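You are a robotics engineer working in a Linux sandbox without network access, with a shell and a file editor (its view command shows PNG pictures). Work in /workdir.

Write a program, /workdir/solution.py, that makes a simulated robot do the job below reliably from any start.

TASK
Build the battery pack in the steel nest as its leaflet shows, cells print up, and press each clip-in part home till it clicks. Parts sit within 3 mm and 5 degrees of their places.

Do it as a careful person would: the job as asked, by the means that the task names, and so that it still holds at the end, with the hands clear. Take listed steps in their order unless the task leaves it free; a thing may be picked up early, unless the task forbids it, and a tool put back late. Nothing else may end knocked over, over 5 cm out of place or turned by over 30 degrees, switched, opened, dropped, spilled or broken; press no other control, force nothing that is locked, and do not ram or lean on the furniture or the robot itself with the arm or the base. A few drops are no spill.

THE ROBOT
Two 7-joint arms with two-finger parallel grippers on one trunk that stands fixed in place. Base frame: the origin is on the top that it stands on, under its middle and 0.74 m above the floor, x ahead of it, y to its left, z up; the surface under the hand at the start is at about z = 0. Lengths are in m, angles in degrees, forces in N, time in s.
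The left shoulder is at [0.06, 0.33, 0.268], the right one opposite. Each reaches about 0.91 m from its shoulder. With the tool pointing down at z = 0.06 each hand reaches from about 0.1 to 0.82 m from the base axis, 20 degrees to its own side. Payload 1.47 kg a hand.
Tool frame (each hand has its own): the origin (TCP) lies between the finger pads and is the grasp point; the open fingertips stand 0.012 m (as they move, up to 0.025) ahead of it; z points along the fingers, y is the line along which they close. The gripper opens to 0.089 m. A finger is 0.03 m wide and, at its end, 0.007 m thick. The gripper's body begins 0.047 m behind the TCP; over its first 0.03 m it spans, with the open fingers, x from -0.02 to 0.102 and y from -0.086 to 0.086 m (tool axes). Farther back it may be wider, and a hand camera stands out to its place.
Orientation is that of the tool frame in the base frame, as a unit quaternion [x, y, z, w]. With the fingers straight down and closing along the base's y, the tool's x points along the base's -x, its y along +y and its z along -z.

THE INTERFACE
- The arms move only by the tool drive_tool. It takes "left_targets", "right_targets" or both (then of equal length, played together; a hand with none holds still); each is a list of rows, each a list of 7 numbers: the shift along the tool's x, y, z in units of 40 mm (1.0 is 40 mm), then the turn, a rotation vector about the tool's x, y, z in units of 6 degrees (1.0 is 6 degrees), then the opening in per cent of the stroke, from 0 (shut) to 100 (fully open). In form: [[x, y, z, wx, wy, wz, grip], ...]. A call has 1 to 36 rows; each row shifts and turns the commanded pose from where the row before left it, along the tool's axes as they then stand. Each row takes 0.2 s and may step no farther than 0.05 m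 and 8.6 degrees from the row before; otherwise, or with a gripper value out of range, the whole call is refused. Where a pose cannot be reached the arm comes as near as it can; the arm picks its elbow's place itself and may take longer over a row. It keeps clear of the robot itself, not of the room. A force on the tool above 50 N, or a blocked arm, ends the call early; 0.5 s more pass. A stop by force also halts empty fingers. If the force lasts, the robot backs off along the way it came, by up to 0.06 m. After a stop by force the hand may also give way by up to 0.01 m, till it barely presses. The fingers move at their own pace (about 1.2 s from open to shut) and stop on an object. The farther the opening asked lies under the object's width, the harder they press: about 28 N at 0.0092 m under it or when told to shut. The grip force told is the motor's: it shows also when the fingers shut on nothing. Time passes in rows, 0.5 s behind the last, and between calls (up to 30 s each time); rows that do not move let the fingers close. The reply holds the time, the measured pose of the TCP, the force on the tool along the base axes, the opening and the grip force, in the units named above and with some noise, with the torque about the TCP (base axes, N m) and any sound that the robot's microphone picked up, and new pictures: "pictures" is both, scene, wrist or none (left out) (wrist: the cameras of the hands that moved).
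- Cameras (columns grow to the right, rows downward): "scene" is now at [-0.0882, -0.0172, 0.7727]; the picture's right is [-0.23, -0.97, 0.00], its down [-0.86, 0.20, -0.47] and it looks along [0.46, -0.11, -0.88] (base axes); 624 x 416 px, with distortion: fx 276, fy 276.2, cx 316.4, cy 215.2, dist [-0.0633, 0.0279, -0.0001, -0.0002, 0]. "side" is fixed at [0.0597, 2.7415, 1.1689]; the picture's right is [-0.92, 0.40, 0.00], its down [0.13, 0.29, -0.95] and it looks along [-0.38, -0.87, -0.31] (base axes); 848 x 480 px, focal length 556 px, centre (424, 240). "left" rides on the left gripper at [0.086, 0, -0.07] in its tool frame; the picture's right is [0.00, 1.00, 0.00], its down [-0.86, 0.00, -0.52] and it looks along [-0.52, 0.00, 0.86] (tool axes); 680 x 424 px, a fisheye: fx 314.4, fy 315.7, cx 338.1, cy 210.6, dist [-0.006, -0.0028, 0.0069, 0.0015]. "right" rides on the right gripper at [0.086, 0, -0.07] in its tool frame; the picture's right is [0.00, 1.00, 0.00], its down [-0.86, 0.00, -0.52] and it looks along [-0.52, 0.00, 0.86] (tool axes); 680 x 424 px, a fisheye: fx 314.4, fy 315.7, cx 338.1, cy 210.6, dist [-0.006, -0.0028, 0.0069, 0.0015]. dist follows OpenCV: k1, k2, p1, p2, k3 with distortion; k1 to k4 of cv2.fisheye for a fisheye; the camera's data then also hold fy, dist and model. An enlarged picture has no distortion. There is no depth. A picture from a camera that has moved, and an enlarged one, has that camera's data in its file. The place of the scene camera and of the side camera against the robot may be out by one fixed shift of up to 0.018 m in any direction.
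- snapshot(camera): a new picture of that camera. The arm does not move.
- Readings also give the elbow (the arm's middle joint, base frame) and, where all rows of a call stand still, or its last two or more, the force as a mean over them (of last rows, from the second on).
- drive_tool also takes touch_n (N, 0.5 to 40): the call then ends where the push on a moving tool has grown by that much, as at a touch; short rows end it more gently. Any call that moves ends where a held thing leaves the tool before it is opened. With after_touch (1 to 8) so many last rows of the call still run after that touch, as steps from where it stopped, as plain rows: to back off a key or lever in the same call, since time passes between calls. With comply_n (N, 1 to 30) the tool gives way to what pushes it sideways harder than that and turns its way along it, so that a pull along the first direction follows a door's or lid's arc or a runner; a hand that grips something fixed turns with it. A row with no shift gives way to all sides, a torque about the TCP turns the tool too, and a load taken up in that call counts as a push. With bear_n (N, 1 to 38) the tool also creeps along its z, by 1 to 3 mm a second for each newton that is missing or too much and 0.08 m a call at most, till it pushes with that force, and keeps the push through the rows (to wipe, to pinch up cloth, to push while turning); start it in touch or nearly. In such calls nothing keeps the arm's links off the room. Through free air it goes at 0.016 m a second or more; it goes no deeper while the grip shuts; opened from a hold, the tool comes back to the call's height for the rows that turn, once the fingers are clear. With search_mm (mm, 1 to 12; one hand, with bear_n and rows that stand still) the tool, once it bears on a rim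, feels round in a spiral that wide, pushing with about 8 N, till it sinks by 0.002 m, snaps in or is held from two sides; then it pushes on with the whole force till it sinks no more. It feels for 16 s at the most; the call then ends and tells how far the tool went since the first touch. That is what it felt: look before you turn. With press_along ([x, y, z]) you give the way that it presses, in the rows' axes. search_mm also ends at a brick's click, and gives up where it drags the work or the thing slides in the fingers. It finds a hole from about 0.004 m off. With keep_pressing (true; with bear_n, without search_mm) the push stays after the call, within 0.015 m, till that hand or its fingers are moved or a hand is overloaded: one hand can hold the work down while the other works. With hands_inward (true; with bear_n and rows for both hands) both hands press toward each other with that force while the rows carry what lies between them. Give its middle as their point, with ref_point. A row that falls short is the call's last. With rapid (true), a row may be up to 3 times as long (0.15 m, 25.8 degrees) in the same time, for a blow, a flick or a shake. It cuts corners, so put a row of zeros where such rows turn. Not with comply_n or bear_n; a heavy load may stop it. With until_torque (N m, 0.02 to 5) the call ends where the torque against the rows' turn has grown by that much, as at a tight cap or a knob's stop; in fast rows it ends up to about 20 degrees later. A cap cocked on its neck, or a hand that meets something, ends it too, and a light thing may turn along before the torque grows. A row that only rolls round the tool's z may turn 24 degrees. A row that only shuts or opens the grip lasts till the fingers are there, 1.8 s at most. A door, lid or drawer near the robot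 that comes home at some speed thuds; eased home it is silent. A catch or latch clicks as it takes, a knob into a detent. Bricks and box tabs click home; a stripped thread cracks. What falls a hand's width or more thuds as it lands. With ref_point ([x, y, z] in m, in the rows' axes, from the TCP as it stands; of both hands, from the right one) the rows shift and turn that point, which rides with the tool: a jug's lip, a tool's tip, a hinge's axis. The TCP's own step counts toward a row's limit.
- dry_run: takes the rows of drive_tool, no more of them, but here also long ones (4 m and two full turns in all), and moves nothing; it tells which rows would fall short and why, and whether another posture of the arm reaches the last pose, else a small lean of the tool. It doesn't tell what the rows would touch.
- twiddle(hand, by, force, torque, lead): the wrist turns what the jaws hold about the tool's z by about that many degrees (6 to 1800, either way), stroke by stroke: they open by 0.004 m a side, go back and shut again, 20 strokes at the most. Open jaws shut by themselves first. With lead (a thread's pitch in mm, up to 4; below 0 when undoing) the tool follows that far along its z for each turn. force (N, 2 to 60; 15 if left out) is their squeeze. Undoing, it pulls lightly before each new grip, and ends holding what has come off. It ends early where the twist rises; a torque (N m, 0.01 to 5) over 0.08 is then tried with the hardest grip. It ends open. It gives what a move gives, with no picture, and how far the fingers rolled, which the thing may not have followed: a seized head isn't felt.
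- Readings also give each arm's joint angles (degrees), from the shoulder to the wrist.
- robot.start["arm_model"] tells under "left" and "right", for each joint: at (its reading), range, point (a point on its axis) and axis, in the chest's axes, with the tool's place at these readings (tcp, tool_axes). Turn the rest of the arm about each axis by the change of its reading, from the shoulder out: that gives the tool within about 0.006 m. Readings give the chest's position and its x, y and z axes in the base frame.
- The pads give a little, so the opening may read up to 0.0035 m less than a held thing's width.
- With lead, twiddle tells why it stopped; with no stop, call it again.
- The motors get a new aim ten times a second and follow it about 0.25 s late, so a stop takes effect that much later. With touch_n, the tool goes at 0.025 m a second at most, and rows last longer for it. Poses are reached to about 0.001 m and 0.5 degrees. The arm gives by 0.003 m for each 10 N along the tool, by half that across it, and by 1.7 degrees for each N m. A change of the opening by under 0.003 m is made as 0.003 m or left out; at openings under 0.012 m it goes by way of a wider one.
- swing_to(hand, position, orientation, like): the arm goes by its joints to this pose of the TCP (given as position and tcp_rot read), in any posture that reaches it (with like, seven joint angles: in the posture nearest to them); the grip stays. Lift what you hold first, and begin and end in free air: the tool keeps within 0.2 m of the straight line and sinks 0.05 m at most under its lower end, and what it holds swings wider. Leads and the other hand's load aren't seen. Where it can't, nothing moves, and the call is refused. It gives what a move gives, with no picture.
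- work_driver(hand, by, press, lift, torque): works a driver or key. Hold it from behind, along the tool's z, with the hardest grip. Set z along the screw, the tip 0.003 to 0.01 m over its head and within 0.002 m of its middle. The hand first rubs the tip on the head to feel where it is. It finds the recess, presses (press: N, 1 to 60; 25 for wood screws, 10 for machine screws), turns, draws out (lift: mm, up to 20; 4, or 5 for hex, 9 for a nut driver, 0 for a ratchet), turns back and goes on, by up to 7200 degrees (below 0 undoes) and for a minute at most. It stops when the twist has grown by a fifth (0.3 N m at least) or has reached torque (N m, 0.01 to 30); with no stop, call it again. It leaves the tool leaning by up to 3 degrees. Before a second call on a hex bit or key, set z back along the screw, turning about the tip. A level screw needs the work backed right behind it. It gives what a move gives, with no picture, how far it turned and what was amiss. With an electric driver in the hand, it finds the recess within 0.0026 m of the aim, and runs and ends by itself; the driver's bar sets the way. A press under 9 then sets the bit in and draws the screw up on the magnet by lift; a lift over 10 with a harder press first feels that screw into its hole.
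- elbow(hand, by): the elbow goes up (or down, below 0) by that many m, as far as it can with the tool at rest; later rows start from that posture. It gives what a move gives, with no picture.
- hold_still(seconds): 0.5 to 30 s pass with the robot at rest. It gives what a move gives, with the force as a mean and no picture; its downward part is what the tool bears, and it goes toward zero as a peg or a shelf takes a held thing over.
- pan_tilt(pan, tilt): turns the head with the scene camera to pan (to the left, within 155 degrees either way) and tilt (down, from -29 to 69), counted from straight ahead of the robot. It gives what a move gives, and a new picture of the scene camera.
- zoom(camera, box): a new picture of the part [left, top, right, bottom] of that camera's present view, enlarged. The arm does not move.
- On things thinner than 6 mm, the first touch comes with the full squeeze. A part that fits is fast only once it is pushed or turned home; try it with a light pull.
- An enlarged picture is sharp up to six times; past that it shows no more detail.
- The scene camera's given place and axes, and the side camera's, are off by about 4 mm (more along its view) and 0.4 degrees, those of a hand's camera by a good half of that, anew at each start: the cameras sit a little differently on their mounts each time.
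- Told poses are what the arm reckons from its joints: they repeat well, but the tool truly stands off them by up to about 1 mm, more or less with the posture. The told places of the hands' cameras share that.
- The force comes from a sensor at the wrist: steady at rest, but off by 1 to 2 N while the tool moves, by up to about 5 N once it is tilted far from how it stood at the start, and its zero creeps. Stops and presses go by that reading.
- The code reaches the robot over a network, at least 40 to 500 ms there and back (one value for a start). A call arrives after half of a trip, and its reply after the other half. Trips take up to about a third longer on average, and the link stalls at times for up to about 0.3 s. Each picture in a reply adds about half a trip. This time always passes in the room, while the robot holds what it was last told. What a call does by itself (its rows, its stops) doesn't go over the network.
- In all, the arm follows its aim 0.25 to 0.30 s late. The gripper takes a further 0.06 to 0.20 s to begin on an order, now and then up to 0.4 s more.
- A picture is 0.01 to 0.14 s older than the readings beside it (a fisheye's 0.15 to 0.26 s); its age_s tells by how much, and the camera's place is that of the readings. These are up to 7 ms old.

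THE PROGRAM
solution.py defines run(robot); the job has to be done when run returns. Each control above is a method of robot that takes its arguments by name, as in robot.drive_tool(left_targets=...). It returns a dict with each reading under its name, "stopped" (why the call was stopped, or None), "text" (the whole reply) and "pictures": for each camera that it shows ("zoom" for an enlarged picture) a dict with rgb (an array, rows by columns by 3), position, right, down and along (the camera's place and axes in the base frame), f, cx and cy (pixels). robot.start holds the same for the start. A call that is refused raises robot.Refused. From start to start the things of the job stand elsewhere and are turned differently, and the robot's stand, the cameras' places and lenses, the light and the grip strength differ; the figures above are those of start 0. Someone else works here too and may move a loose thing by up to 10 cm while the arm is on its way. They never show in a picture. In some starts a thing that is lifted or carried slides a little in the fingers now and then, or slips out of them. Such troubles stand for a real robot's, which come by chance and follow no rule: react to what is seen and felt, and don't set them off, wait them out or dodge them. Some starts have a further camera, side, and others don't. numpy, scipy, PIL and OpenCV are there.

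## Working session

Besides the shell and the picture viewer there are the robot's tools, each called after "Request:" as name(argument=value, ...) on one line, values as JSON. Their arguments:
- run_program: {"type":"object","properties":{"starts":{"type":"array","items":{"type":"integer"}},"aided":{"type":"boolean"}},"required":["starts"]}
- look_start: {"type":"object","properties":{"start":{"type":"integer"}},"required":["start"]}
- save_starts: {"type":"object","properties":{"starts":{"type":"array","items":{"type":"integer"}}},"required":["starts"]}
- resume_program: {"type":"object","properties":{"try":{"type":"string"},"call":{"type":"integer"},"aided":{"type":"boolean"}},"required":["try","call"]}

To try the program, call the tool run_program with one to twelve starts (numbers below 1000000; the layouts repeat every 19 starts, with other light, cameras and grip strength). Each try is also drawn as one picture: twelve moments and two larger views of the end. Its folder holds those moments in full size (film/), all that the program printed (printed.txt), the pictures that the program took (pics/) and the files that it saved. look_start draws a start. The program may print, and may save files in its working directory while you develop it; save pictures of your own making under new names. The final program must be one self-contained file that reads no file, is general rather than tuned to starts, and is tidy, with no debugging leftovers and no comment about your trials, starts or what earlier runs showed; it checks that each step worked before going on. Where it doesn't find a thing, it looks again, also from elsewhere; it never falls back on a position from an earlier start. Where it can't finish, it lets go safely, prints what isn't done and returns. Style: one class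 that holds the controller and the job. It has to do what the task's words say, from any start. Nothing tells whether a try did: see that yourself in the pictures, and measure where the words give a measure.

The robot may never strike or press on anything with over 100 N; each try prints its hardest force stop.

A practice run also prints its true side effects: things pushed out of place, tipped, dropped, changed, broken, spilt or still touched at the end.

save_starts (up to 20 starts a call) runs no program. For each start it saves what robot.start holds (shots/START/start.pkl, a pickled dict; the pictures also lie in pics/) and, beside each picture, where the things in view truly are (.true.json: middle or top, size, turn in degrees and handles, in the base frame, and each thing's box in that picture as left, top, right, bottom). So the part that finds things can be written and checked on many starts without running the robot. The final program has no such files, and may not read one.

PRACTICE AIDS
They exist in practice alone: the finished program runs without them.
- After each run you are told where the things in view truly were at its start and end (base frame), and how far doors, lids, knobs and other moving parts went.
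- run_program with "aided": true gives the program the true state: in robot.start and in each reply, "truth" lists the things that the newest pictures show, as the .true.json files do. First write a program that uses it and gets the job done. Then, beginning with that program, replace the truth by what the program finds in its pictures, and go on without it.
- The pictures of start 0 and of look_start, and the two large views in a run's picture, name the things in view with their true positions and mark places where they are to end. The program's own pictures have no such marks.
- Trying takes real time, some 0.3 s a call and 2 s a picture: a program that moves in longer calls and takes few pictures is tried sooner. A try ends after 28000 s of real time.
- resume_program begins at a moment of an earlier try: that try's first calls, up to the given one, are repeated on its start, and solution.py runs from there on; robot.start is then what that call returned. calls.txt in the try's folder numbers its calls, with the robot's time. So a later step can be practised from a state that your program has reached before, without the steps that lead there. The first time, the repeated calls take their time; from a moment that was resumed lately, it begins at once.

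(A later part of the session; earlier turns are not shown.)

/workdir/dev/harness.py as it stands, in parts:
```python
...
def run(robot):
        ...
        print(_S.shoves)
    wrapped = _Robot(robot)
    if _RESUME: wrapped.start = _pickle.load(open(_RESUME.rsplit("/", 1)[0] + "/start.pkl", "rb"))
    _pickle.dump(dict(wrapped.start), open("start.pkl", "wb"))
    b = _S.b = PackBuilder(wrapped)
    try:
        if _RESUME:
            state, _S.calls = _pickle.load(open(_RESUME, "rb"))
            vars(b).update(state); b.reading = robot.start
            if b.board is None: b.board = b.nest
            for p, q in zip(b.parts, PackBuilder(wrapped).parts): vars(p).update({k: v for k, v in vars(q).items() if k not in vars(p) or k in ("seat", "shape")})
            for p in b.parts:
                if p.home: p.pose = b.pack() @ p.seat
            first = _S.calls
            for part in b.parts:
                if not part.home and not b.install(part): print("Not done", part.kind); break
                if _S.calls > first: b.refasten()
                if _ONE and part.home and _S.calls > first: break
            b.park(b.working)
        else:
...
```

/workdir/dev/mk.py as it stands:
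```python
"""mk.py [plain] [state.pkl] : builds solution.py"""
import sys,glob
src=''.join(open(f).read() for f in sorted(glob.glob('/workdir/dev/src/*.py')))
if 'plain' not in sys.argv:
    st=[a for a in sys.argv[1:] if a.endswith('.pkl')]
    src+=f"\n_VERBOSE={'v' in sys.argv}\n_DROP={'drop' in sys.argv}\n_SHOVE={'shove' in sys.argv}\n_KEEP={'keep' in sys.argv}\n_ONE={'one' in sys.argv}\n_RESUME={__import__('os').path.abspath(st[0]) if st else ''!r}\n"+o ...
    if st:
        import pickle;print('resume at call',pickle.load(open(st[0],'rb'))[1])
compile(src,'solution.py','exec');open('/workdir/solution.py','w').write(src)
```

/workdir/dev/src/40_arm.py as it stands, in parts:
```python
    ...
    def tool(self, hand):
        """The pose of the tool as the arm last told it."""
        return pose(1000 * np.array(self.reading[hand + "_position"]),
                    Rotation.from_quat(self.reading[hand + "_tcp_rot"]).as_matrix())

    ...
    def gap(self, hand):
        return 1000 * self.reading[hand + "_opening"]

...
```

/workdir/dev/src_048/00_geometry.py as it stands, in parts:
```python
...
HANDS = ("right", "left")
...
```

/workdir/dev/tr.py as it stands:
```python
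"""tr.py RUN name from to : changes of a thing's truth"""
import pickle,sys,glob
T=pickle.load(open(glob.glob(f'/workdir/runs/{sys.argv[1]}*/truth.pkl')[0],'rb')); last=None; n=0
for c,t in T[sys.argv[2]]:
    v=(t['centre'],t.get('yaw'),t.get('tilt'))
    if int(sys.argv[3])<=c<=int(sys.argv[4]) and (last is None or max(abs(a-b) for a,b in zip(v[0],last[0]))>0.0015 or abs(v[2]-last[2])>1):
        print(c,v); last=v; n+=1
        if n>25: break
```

Request:
resume_program(try="048_start177", call=770)

```text
start 177: the program ran to its end; ended at 1595 s after 17 calls; force stops 0; side effects: shirt is still touched; picture: runs/054_start177/film.png
truly, at the start (base frame, m): pack chassis middle [0.164, 0.087, 0.023], turned 77.0 degrees; pack cell middle [0.165, -0.26, 0.013], turned -15.0 degrees; spacer pad middle [0.38, -0.221, 0.01], turned 89.0 degrees; pack cell middle [0.296, -0.426, 0.01], turned -170.0 degrees; protection board middle [0.397, -0.29, 0.021], turned -90.0 degrees; tab bridge middle [0.14, -0.392, 0.013], turned 168.0 degrees; terminal block middle [0.379, -0.421, 0.011], turned -90.0 degrees; fuse middle [0.278, -0.371, 0.011], turned -142.0 degrees; pack cover middle [0.332, -0.017, 0.023], turned -91.0 degrees; terminal cap middle [0.426, -0.417, 0.011], turned -40.0 degrees; pack leaflet middle [0.582, -0.202, 0.133], turned -87.0 degrees; pack kit board middle [0.285, -0.13, 0.008], turned -90.0 degrees; assembly nest middle [0.22, -0.13, 0.018], turned -90.0 degrees; work t-shirt middle [0.084, -0.594, 0.046], its own corners (two of the hem, then the upper outer ends) [[0.042, -0.691, 0.002], [0.06, -0.66, 0.002], [0.123, -0.691, 0.031], [0.11, -0.689, 0.004]], the middle of its top edge [0.106, -0.535, 0.079],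 12% lying open; new anvil middle [0.315, 0.2, 0.019], turned -90.0 degrees; anvil holder middle [0.315, 0.2, 0.005], turned -90.0 degrees
truly, at the end (base frame, m): pack chassis middle [0.22, -0.13, 0.038], turned -90.0 degrees; pack cell middle [0.221, -0.104, 0.051], turned -90.0 degrees; spacer pad middle [0.221, -0.102, 0.043], turned 90.0 degrees; pack cell middle [0.221, -0.105, 0.036], turned -90.0 degrees; protection board middle [0.22, -0.178, 0.039], turned -90.0 degrees; tab bridge middle [0.22, -0.151, 0.044], turned -89.0 degrees; terminal block middle [0.379, -0.422, 0.011], turned -90.0 degrees; fuse middle [0.278, -0.371, 0.011], turned -142.0 degrees; pack cover middle [0.332, -0.017, 0.023], turned -91.0 degrees; pack kit board middle [0.285, -0.13, 0.008], turned -90.0 degrees; assembly nest middle [0.22, -0.13, 0.018], turned -90.0 degrees; pack leaflet middle [0.582, -0.202, 0.133], turned -87.0 degrees; new anvil middle [0.315, 0.2, 0.019], turned -90.0 degrees; anvil holder middle [0.315, 0.2, 0.005], turned -90.0 degrees; burnt anvil middle [0.335, 0.47, 0.014], turned -90.0 degrees; stop bar middle [0.243, 0.35, 0.096], turned -90.0 degrees
[ 220.1 -130.2    7. ]
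drive_tool (array([ 220.2, -170.3,  104.4]), array([ -67.4,   11.3,   42. ,  169.2, -121.8,  -43. , -171.9]), None)
dry_run every row is in reach
drive_tool (array([ 280.1, -170.3,  164.6]), array([ -61.7,    1.2,   46.5,  155.5, -122.4,  -57.5, -152.3]), None)
drive_tool (array([ 280.2, -170.5,  199.7]), array([ -60.8,   -8.4,   45.4,  153.9, -121.5,  -67.1, -148.1]), None)
rise True
drive_tool (array([ 280.2, -170.6,  199.5]), array([ -60.8,   -8.1,   45.5,  153.9, -121.5,  -67. , -148.1]), None)
swing_to (array([ 349.9, -170.6,  200.5]), array([ 108.3,  -14.5, -114.6,  136.3, -134.7,  -54. , -129. ]), None)
swing True
drive_tool (array([ 219.5, -170.6,   76.5]), array([  96.1,  -33.6, -123.2,  164.4, -142. ,  -24.7, -154.4]), None)
back True
dry_run every row is in reach
UP? every row is in reach
drive_tool (array([ 220.2, -170.9,  199.8]), array([  41. ,  -27.6,  -52. ,  161. , -143.2,  -49.4, -123.8]), None)
rise True
drive_tool (array([ 220.1, -170.8,  199.5]), array([  41.2,  -27.4,  -52.3,  161. , -143.2,  -49.4, -124.1]), None)
swing_to (array([ 350.6, -170.6,  200.8]), array([ 55.2, -46. , -52.8, 160.9,  18.9,  42.9,  86.8]), None)
swing True
drive_tool (array([ 234.5, -170.6,   81.6]), array([  35.4,  -97.2, -120.1,  181.1,  -79.4,   69.1,  121.4]), None)
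back False
dry_run right hand would fall short: row 1 (row 
UP? right hand would fall short: row 1 (row 1: the arm would meet the robot's body; short by 0.091 m and
drive_tool (array([ 234.7, -170.5,   90.5]), array([  31.1, -106.9, -122.1,  181. ,  -81.1,   79.4,  124.6]), None)
dry_run every row is in reach
drive_tool (array([ 294.9, -170.6,  149.8]), array([  62.2, -105.4,  -92. ,  169.1,  -63.7,   66.6,  138.4]), None)
drive_tool (array([ 294.7, -171. ,  199.9]), array([  66.2, -100.8,  -76.4,  167.6,  -49.7,   64.1,  140.5]), None)
rise True
```

```bash
cd /workdir/dev; python mk.py plain; cp ../solution.py final_055.py; rm -rf src_055; cp -r src src_055; python mk.py
```

```text
(no output)
```

Request:
run_program(starts=[164,177,196,215], aided=true)

```text
start 164: the program ran to its end; ended at 1789 s after 1080 calls; force stops 0; side effects: none; picture: runs/055_start164/film.png
truly, at the start (base frame, m): pack chassis middle [0.233, 0.085, 0.023], turned -4.0 degrees; pack cell middle [0.149, -0.25, 0.009], turned 138.0 degrees; spacer pad middle [0.457, -0.054, 0.01], turned -7.0 degrees; pack cell middle [0.299, -0.241, 0.013], turned -90.0 degrees; protection board middle [0.447, -0.24, 0.021], turned -90.0 degrees; tab bridge middle [0.172, -0.368, 0.009], turned -109.0 degrees; terminal block middle [0.304, -0.368, 0.011], turned -90.0 degrees; fuse middle [0.383, -0.352, 0.011], turned -30.0 degrees; pack cover middle [0.413, 0.105, 0.023], turned -13.0 degrees; terminal cap middle [0.496, -0.357, 0.01], turned -134.0 degrees; pack kit board middle [0.335, -0.08, 0.008], turned -90.0 degrees; new anvil middle [0.365, 0.25, 0.019], turned -90.0 degrees; assembly nest middle [0.27, -0.08, 0.018], turned -90.0 degrees; anvil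 holder middle [0.365, 0.25, 0.005], turned -90.0 degrees; pack leaflet middle [0.658, -0.152, 0.133], turned -87.0 degrees; stop bar middle [0.293, 0.4, 0.096], turned -90.0 degrees
truly, at the end (base frame, m): pack chassis middle [0.271, -0.079, 0.038], turned -90.0 degrees; pack cell middle [0.272, -0.054, 0.051], turned -90.0 degrees; spacer pad middle [0.271, -0.052, 0.043], turned -90.0 degrees; pack cell middle [0.272, -0.054, 0.036], turned -90.0 degrees; protection board middle [0.271, -0.127, 0.039], turned -90.0 degrees; tab bridge middle [0.271, -0.101, 0.043], turned -91.0 degrees; terminal block middle [0.271, -0.135, 0.053], turned -90.0 degrees; fuse middle [0.271, -0.118, 0.047], turned 90.0 degrees; pack cover middle [0.271, -0.079, 0.046], turned -90.0 degrees; terminal cap middle [0.271, -0.135, 0.068], turned 90.0 degrees; folded work t-shirt middle [0.124, -0.829, 0.029], turned -89.0 degrees; work t-shirt middle [0.134, -0.544, 0.046], its own corners (two of the hem, then the upper outer ends) [[0.092, -0.641, 0.002], [0.11, -0.61, 0.002], [0.173, -0.641, 0.031], [0.16, -0.639, 0.004]], the middle of its top edge [0.156, -0.485, 0.079], 12% lying open; folded work t-shirt middle [0.141, -0.824, 0.009], turned -91.0 degrees; stop bar middle [0.293, 0.4, 0.096], turned -90.0 degrees; upper die shoe middle [0.287, 0.4, 0.073], turned -90.0 degrees; knurled nut middle [0.242, 0.4, 0.055], turned -90.0 degrees
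calls 1077 real 2213s home 10 clicks 6

start 177: the program ran to its end; ended at 1652 s after 935 calls; force stops 0; side effects: none; picture: runs/055_start177/film.png
truly, at the start (base frame, m): pack chassis middle [0.164, 0.087, 0.023], turned 77.0 degrees; pack cell middle [0.165, -0.26, 0.013], turned -15.0 degrees; spacer pad middle [0.38, -0.221, 0.01], turned 89.0 degrees; pack cell middle [0.296, -0.426, 0.01], turned -170.0 degrees; protection board middle [0.397, -0.29, 0.021], turned -90.0 degrees; tab bridge middle [0.14, -0.392, 0.013], turned 168.0 degrees; terminal block middle [0.379, -0.421, 0.011], turned -90.0 degrees; fuse middle [0.278, -0.371, 0.011], turned -142.0 degrees; pack cover middle [0.332, -0.017, 0.023], turned -91.0 degrees; terminal cap middle [0.426, -0.417, 0.011], turned -40.0 degrees; pack leaflet middle [0.582, -0.202, 0.133], turned -87.0 degrees; pack kit board middle [0.285, -0.13, 0.008], turned -90.0 degrees; assembly nest middle [0.22, -0.13, 0.018], turned -90.0 degrees; work t-shirt middle [0.084, -0.594, 0.046], its own corners (two of the hem, then the upper outer ends) [[0.042, -0.691, 0.002], [0.06, -0.66, 0.002], [0.123, -0.691, 0.031], [0.11, -0.689, 0.004]], the middle of its top edge [0.106, -0.535, 0.079], 12% lying open; new anvil middle [0.315, 0.2, 0.019], turned -90.0 degrees; anvil holder middle [0.315, 0.2, 0.005], turned -90.0 degrees
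truly, at the end (base frame, m): pack chassis middle [0.221, -0.129, 0.038], turned -90.0 degrees; pack cell middle [0.221, -0.104, 0.051], turned -90.0 degrees; spacer pad middle [0.221, -0.101, 0.043], turned 90.0 degrees; pack cell middle [0.22, -0.104, 0.036], turned -90.0 degrees; protection board middle [0.221, -0.177, 0.039], turned -90.0 degrees; tab bridge middle [0.221, -0.151, 0.043], turned -90.0 degrees; terminal block middle [0.221, -0.185, 0.053], turned 90.0 degrees; fuse middle [0.221, -0.168, 0.047], turned 90.0 degrees; pack cover middle [0.221, -0.129, 0.046], turned -90.0 degrees; terminal cap middle [0.221, -0.185, 0.068], turned -90.0 degrees; work t-shirt middle [0.081, -0.587, 0.041], its own corners (two of the hem, then the upper outer ends) [[0.042, -0.691, 0.002], [0.06, -0.66, 0.002], [0.124, -0.687, 0.035], [0.109, -0.688, 0.006]], the middle of its top edge [0.101, -0.513, 0.062], 14% lying open; folded work t-shirt middle [0.074, -0.879, 0.029], turned -89.0 degrees; folded work t-shirt middle [0.091, -0.874, 0.009], turned -91.0 degrees; burnt anvil middle [0.335, 0.47, 0.014], turned -90.0 degrees; stop bar middle [0.243, 0.35, 0.096], turned -90.0 degrees; upper die shoe middle [0.237, 0.35, 0.073], turned -90.0 degrees
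The spacer pad has slipped out of the fingers.
calls 932 real 2098s home 10 clicks 6

start 196: the program ran to its end; ended at 1543 s after 881 calls; force stops 0; side effects: none; picture: runs/055_start196/film.png
truly, at the start (base frame, m): pack chassis middle [0.164, 0.087, 0.023], turned 77.0 degrees; pack cell middle [0.165, -0.26, 0.013], turned -15.0 degrees; spacer pad middle [0.38, -0.221, 0.01], turned 89.0 degrees; pack cell middle [0.296, -0.426, 0.01], turned -170.0 degrees; protection board middle [0.397, -0.29, 0.021], turned -90.0 degrees; tab bridge middle [0.14, -0.392, 0.013], turned 168.0 degrees; terminal block middle [0.38, -0.421, 0.011], turned -90.0 degrees; fuse middle [0.278, -0.371, 0.011], turned -142.0 degrees; pack cover middle [0.332, -0.017, 0.023], turned -91.0 degrees; terminal cap middle [0.427, -0.417, 0.011], turned -40.0 degrees; work t-shirt middle [0.084, -0.594, 0.046], its own corners (two of the hem, then the upper outer ends) [[0.042, -0.691, 0.002], [0.06, -0.66, 0.002], [0.124, -0.691, 0.031], [0.11, -0.689, 0.004]], the middle of its top edge [0.106, -0.535, 0.079], 12% lying open; folded work t-shirt middle [0.074, -0.879, 0.029], turned -89.0 degrees; folded work t-shirt middle [0.091, -0.874, 0.009], turned -91.0 degrees; pack kit board middle [0.285, -0.13, 0.008], turned -90.0 degrees; pack leaflet middle [0.582, -0.202, 0.133], turned -87.0 degrees; assembly nest middle [0.22, -0.13, 0.018], turned -90.0 degrees
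truly, at the end (base frame, m): pack chassis middle [0.222, -0.129, 0.038], turned -90.0 degrees; pack cell middle [0.221, -0.104, 0.051], turned -90.0 degrees; spacer pad middle [0.222, -0.101, 0.043], turned 90.0 degrees; pack cell middle [0.222, -0.104, 0.036], turned -90.0 degrees; protection board middle [0.222, -0.177, 0.039], turned -90.0 degrees; tab bridge middle [0.222, -0.151, 0.043], turned -90.0 degrees; terminal block middle [0.222, -0.185, 0.053], turned 90.0 degrees; fuse middle [0.222, -0.168, 0.047], turned 90.0 degrees; pack cover middle [0.222, -0.129, 0.046], turned -90.0 degrees; terminal cap middle [0.222, -0.185, 0.068], turned -90.0 degrees; work t-shirt middle [0.088, -0.589, 0.042], its own corners (two of the hem, then the upper outer ends) [[0.042, -0.691, 0.002], [0.06, -0.66, 0.002], [0.131, -0.69, 0.036], [0.11, -0.69, 0.003]], the middle of its top edge [0.115, -0.518, 0.061], 13% lying open; folded work t-shirt middle [0.074, -0.879, 0.029], turned -89.0 degrees; folded work t-shirt middle [0.091, -0.874, 0.009], turned -91.0 degrees; burnt anvil middle [0.335, 0.47, 0.014], turned -90.0 degrees; stop bar middle [0.243, 0.35, 0.096], turned -90.0 degrees; upper die shoe middle [0.237, 0.35, 0.073], turned -90.0 degrees
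calls 880 real 2201s home 10 clicks 6

start 215: the program ran to its end; ended at 2327 s after 1216 calls; force stops 0; side effects: none; picture: runs/055_start215/film.png
truly, at the start (base frame, m): pack chassis middle [0.164, 0.087, 0.023], turned 77.0 degrees; pack cell middle [0.165, -0.26, 0.013], turned -15.0 degrees; spacer pad middle [0.38, -0.221, 0.01], turned 89.0 degrees; pack cell middle [0.296, -0.426, 0.01], turned -170.0 degrees; protection board middle [0.397, -0.29, 0.021], turned -90.0 degrees; tab bridge middle [0.14, -0.392, 0.013], turned 168.0 degrees; terminal block middle [0.379, -0.421, 0.011], turned -90.0 degrees; fuse middle [0.278, -0.371, 0.011], turned -142.0 degrees; pack cover middle [0.332, -0.017, 0.023], turned -91.0 degrees; terminal cap middle [0.426, -0.417, 0.011], turned -40.0 degrees; pack leaflet middle [0.582, -0.202, 0.133], turned -87.0 degrees; pack kit board middle [0.285, -0.13, 0.008], turned -90.0 degrees; assembly nest middle [0.22, -0.13, 0.018], turned -90.0 degrees; work t-shirt middle [0.084, -0.594, 0.046], its own corners (two of the hem, then the upper outer ends) [[0.042, -0.691, 0.002], [0.06, -0.66, 0.002], [0.123, -0.691, 0.031], [0.11, -0.689, 0.004]], the middle of its top edge [0.106, -0.535, 0.079], 12% lying open; new anvil middle [0.315, 0.2, 0.019], turned -90.0 degrees; anvil holder middle [0.315, 0.2, 0.005], turned -90.0 degrees
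truly, at the end (base frame, m): pack chassis middle [0.221, -0.13, 0.038], turned -90.0 degrees; pack cell middle [0.222, -0.105, 0.051], turned -90.0 degrees; spacer pad middle [0.222, -0.102, 0.043], turned 90.0 degrees; pack cell middle [0.222, -0.105, 0.036], turned -90.0 degrees; protection board middle [0.221, -0.178, 0.039], turned -90.0 degrees; terminal block middle [0.221, -0.186, 0.053], turned -90.0 degrees; fuse middle [0.221, -0.169, 0.047], turned 89.0 degrees; pack cover middle [0.221, -0.13, 0.046], turned -90.0 degrees; terminal cap middle [0.221, -0.186, 0.068], turned -91.0 degrees; work t-shirt middle [0.083, -0.593, 0.045], its own corners (two of the hem, then the upper outer ends) [[0.042, -0.691, 0.002], [0.06, -0.66, 0.002], [0.123, -0.69, 0.031], [0.11, -0.689, 0.004]], the middle of its top edge [0.107, -0.529, 0.074], 13% lying open; folded work t-shirt middle [0.074, -0.879, 0.029], turned -89.0 degrees; folded work t-shirt middle [0.091, -0.874, 0.009], turned -91.0 degrees; burnt anvil middle [0.335, 0.47, 0.014], turned -90.0 degrees; stop bar middle [0.243, 0.35, 0.096], turned -90.0 degrees; upper die shoe middle [0.237, 0.35, 0.073], turned -90.0 degrees
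The cell has slipped out of the fingers.
The tab bridge has slipped out of the fingers.
calls 1210 real 2727s home 10 clicks 6
```

```bash
cd /workdir/dev; cp final_055.py ../solution.py; for r in 164 177 196 215; do echo "== $r"; sed -n '/install(tab bridge/,/install(terminal block/p' ../runs/055_start$r/log.txt | grep -o "best_plan.*cost[0-9.]* w[0-9.]* lean[0-9/]*\|best_plan.*None\|<pick.*\|<bring.*\|travel.*False\|<locate.*\]r\|REFUSED.*" | sed 's/best_plan(tab bridge) -> /P /; s/<locate -> True/L/; s/  */ /g; s/travel(right) -> False/T/' | cut -c1-60 | tr '\n' ';' | cut -c1-900; echo; done; python tr.py 055_start164 "tab bridge" 0 700 | cut -c1-110 | head -12
```

```text
== 164
L [ 297.5 -101.3 -3.5]r;P right rough cost14.1 w29.0 lean40/40;L [ 71.4 118.6 5.2]r;P right SEAT cost6.0 w28.0 lean60/30;<bring -> False;L [ 59.8 118.5 -0. ]r;P right SEAT cost1.2 w28.0 lean5/5;

== 177
L [250.7 -76.5 5.2]r;P right rough cost17.5 w24.0 lean40/40;L [-174.4 -67.7 5.2]r;P right SEAT cost8.9 w28.0 lean20/70;

== 196
L [250.6 -76.6 5.2]r;P right rough cost17.2 w24.0 lean40/40;L [-175. 5.2 5.2]r;P right SEAT cost8.6 w28.0 lean20/70;

== 215
L [250.7 -76.3 5.2]r;P right rough cost17.5 w24.0 lean40/40;<bring -> False;<bring -> False;L [145.7 36.5 5.2]r;P right stand cost7.8 w28.0 lean55/35;L [-167.9 -58.8 0. ]r;P right SEAT cost1.7 w28.0 lean5/5;

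1 ([0.172, -0.368, 0.009], -109.0, 67)
451 ([0.171, -0.367, 0.041], -108.0, 67)
453 ([0.386, -0.14, 0.027], -77.0, 66)
457 ([0.386, -0.139, 0.017], -78.0, 66)
458 ([0.386, -0.14, 0.013], 179.0, 90)
482 ([0.386, -0.139, 0.043], 35.0, 90)
487 ([0.269, -0.103, 0.075], -90.0, 0)
493 ([0.387, -0.138, 0.033], -60.0, 13)
496 ([0.389, -0.14, 0.029], -60.0, 0)
498 ([0.389, -0.139, 0.02], -60.0, 0)
560 ([0.389, -0.139, 0.057], -60.0, 0)
564 ([0.215, -0.101, 0.093], -90.0, 0)
```

```bash
cd /workdir/dev; python - <<'EOF'
s=open('harness.py').read()
s=s.replace("""vars(b).update(state); b.reading = robot.start
""","""vars(b).update(state); b.reading = robot.start
            for h in HANDS:
                if norm((b.aim[h] - b.tool(h))[:3, 3]) > 3: b.aim[h], b.opening[h] = b.tool(h), b.gap(h)
""")
open('harness.py','w').write(s)
EOF
python mk.py one ../runs/055_start164/state5.pkl
```

```text
resume at call 425
```

Request:
resume_program(try="048_start164", call=397, aided=true)

```text
start 164: the program crashed; ended at 780 s after 0 calls; force stops 0; side effects: none; picture: runs/056_start164/film.png
truly, at the start (base frame, m): pack chassis middle [0.233, 0.085, 0.023], turned -4.0 degrees; pack cell middle [0.149, -0.25, 0.009], turned 138.0 degrees; spacer pad middle [0.457, -0.054, 0.01], turned -7.0 degrees; pack cell middle [0.299, -0.241, 0.013], turned -90.0 degrees; protection board middle [0.447, -0.24, 0.021], turned -90.0 degrees; tab bridge middle [0.172, -0.368, 0.009], turned -109.0 degrees; terminal block middle [0.304, -0.368, 0.011], turned -90.0 degrees; fuse middle [0.383, -0.352, 0.011], turned -30.0 degrees; pack cover middle [0.413, 0.105, 0.023], turned -13.0 degrees; terminal cap middle [0.496, -0.357, 0.01], turned -134.0 degrees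; pack kit board middle [0.335, -0.08, 0.008], turned -90.0 degrees; new anvil middle [0.365, 0.25, 0.019], turned -90.0 degrees; assembly nest middle [0.27, -0.08, 0.018], turned -90.0 degrees; anvil holder middle [0.365, 0.25, 0.005], turned -90.0 degrees; pack leaflet middle [0.658, -0.152, 0.133], turned -87.0 degrees; stop bar middle [0.293, 0.4, 0.096], turned -90.0 degrees
truly, at the end (base frame, m): pack chassis middle [0.27, -0.08, 0.038], turned -90.0 degrees; pack cell middle [0.27, -0.056, 0.051], turned -90.0 degrees; spacer pad middle [0.271, -0.052, 0.043], turned -90.0 degrees; pack cell middle [0.27, -0.055, 0.036], turned -90.0 degrees; protection board middle [0.27, -0.128, 0.039], turned -90.0 degrees; tab bridge middle [0.142, -0.368, 0.005], turned -116.0 degrees; terminal block middle [0.304, -0.368, 0.011], turned -90.0 degrees; fuse middle [0.383, -0.352, 0.011], turned -30.0 degrees; pack cover middle [0.413, 0.105, 0.023], turned -13.0 degrees; terminal cap middle [0.496, -0.357, 0.01], turned -134.0 degrees; work t-shirt middle [0.134, -0.544, 0.046], its own corners (two of the hem, then the upper outer ends) [[0.092, -0.641, 0.002], [0.11, -0.61, 0.002], [0.173, -0.641, 0.031], [0.16, -0.639, 0.004]], the middle of its top edge [0.156, -0.485, 0.079], 12% lying open; assembly nest middle [0.27, -0.08, 0.018], turned -90.0 degrees; pack kit board middle [0.335, -0.08, 0.008], turned -90.0 degrees; stop bar middle [0.293, 0.4, 0.096], turned -90.0 degrees; upper die shoe middle [0.287, 0.4, 0.073], turned -90.0 degrees; knurled nut middle [0.242, 0.4, 0.055], turned -90.0 degrees
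Traceback (most recent call last):
  File "solution.py", line 2165, in run
    rng = np.random.default_rng(int(robot.start["pictures"]["scene"]["rgb"].sum()))
                                    ~~~~~~~~~~~~~~~~~~~~~~~^^^^^^^^^
KeyError: 'scene'
```

```bash
cd /workdir/dev; sed -i 's/^    rng = np.random.default_rng(int(robot.start\["pictures"\]\["scene"\]\["rgb"\].sum()))$/    rng = np.random.default_rng(0 if _RESUME else int(robot.start["pictures"]["scene"]["rgb"].sum()))/' harness.py; python mk.py one ../runs/055_start164/state5.pkl
```

```text
resume at call 425
```

Request:
resume_program(try="048_start164", call=397, aided=true)

```text
start 164: the program ran to its end; ended at 1044 s after 141 calls; force stops 0; side effects: none; picture: runs/057_start164/film.png
truly, at the start (base frame, m): pack chassis middle [0.233, 0.085, 0.023], turned -4.0 degrees; pack cell middle [0.149, -0.25, 0.009], turned 138.0 degrees; spacer pad middle [0.457, -0.054, 0.01], turned -7.0 degrees; pack cell middle [0.299, -0.241, 0.013], turned -90.0 degrees; protection board middle [0.447, -0.24, 0.021], turned -90.0 degrees; tab bridge middle [0.172, -0.368, 0.009], turned -109.0 degrees; terminal block middle [0.304, -0.368, 0.011], turned -90.0 degrees; fuse middle [0.383, -0.352, 0.011], turned -30.0 degrees; pack cover middle [0.413, 0.105, 0.023], turned -13.0 degrees; terminal cap middle [0.496, -0.357, 0.01], turned -134.0 degrees; pack kit board middle [0.335, -0.08, 0.008], turned -90.0 degrees; new anvil middle [0.365, 0.25, 0.019], turned -90.0 degrees; assembly nest middle [0.27, -0.08, 0.018], turned -90.0 degrees; anvil holder middle [0.365, 0.25, 0.005], turned -90.0 degrees; pack leaflet middle [0.658, -0.152, 0.133], turned -87.0 degrees; stop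 bar middle [0.293, 0.4, 0.096], turned -90.0 degrees
truly, at the end (base frame, m): pack chassis middle [0.27, -0.08, 0.038], turned -90.0 degrees; pack cell middle [0.27, -0.056, 0.051], turned -90.0 degrees; spacer pad middle [0.27, -0.052, 0.043], turned -90.0 degrees; pack cell middle [0.27, -0.055, 0.036], turned -90.0 degrees; protection board middle [0.27, -0.128, 0.039], turned -90.0 degrees; tab bridge middle [0.27, -0.103, 0.043], turned -90.0 degrees; terminal block middle [0.304, -0.368, 0.011], turned -90.0 degrees; pack cover middle [0.413, 0.105, 0.023], turned -13.0 degrees; folded work t-shirt middle [0.124, -0.829, 0.029], turned -89.0 degrees; work t-shirt middle [0.134, -0.544, 0.046], its own corners (two of the hem, then the upper outer ends) [[0.092, -0.641, 0.002], [0.11, -0.61, 0.002], [0.173, -0.641, 0.031], [0.16, -0.639, 0.004]], the middle of its top edge [0.156, -0.485, 0.079], 12% lying open; folded work t-shirt middle [0.141, -0.824, 0.009], turned -91.0 degrees; stop bar middle [0.293, 0.4, 0.096], turned -90.0 degrees; upper die shoe middle [0.287, 0.4, 0.073], turned -90.0 degrees; knurled nut middle [0.242, 0.4, 0.055], turned -90.0 degrees; burnt anvil middle [0.385, 0.52, 0.014], turned -90.0 degrees; keeper plate middle [0.26, 0.4, 0.044], turned -90.0 degrees
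calls 566 real 595s home 6 clicks 2
```

```bash
cd /workdir/dev; python mk.py plain; cmp ../solution.py final_055.py && echo same; awk 'length>120' ../solution.py | wc -l; grep -c "_S\.\|pickle\|harness" ../solution.py; tail -4 ../solution.py
```

```text
same
0
0


def run(robot):
    PackBuilder(robot).run()
```

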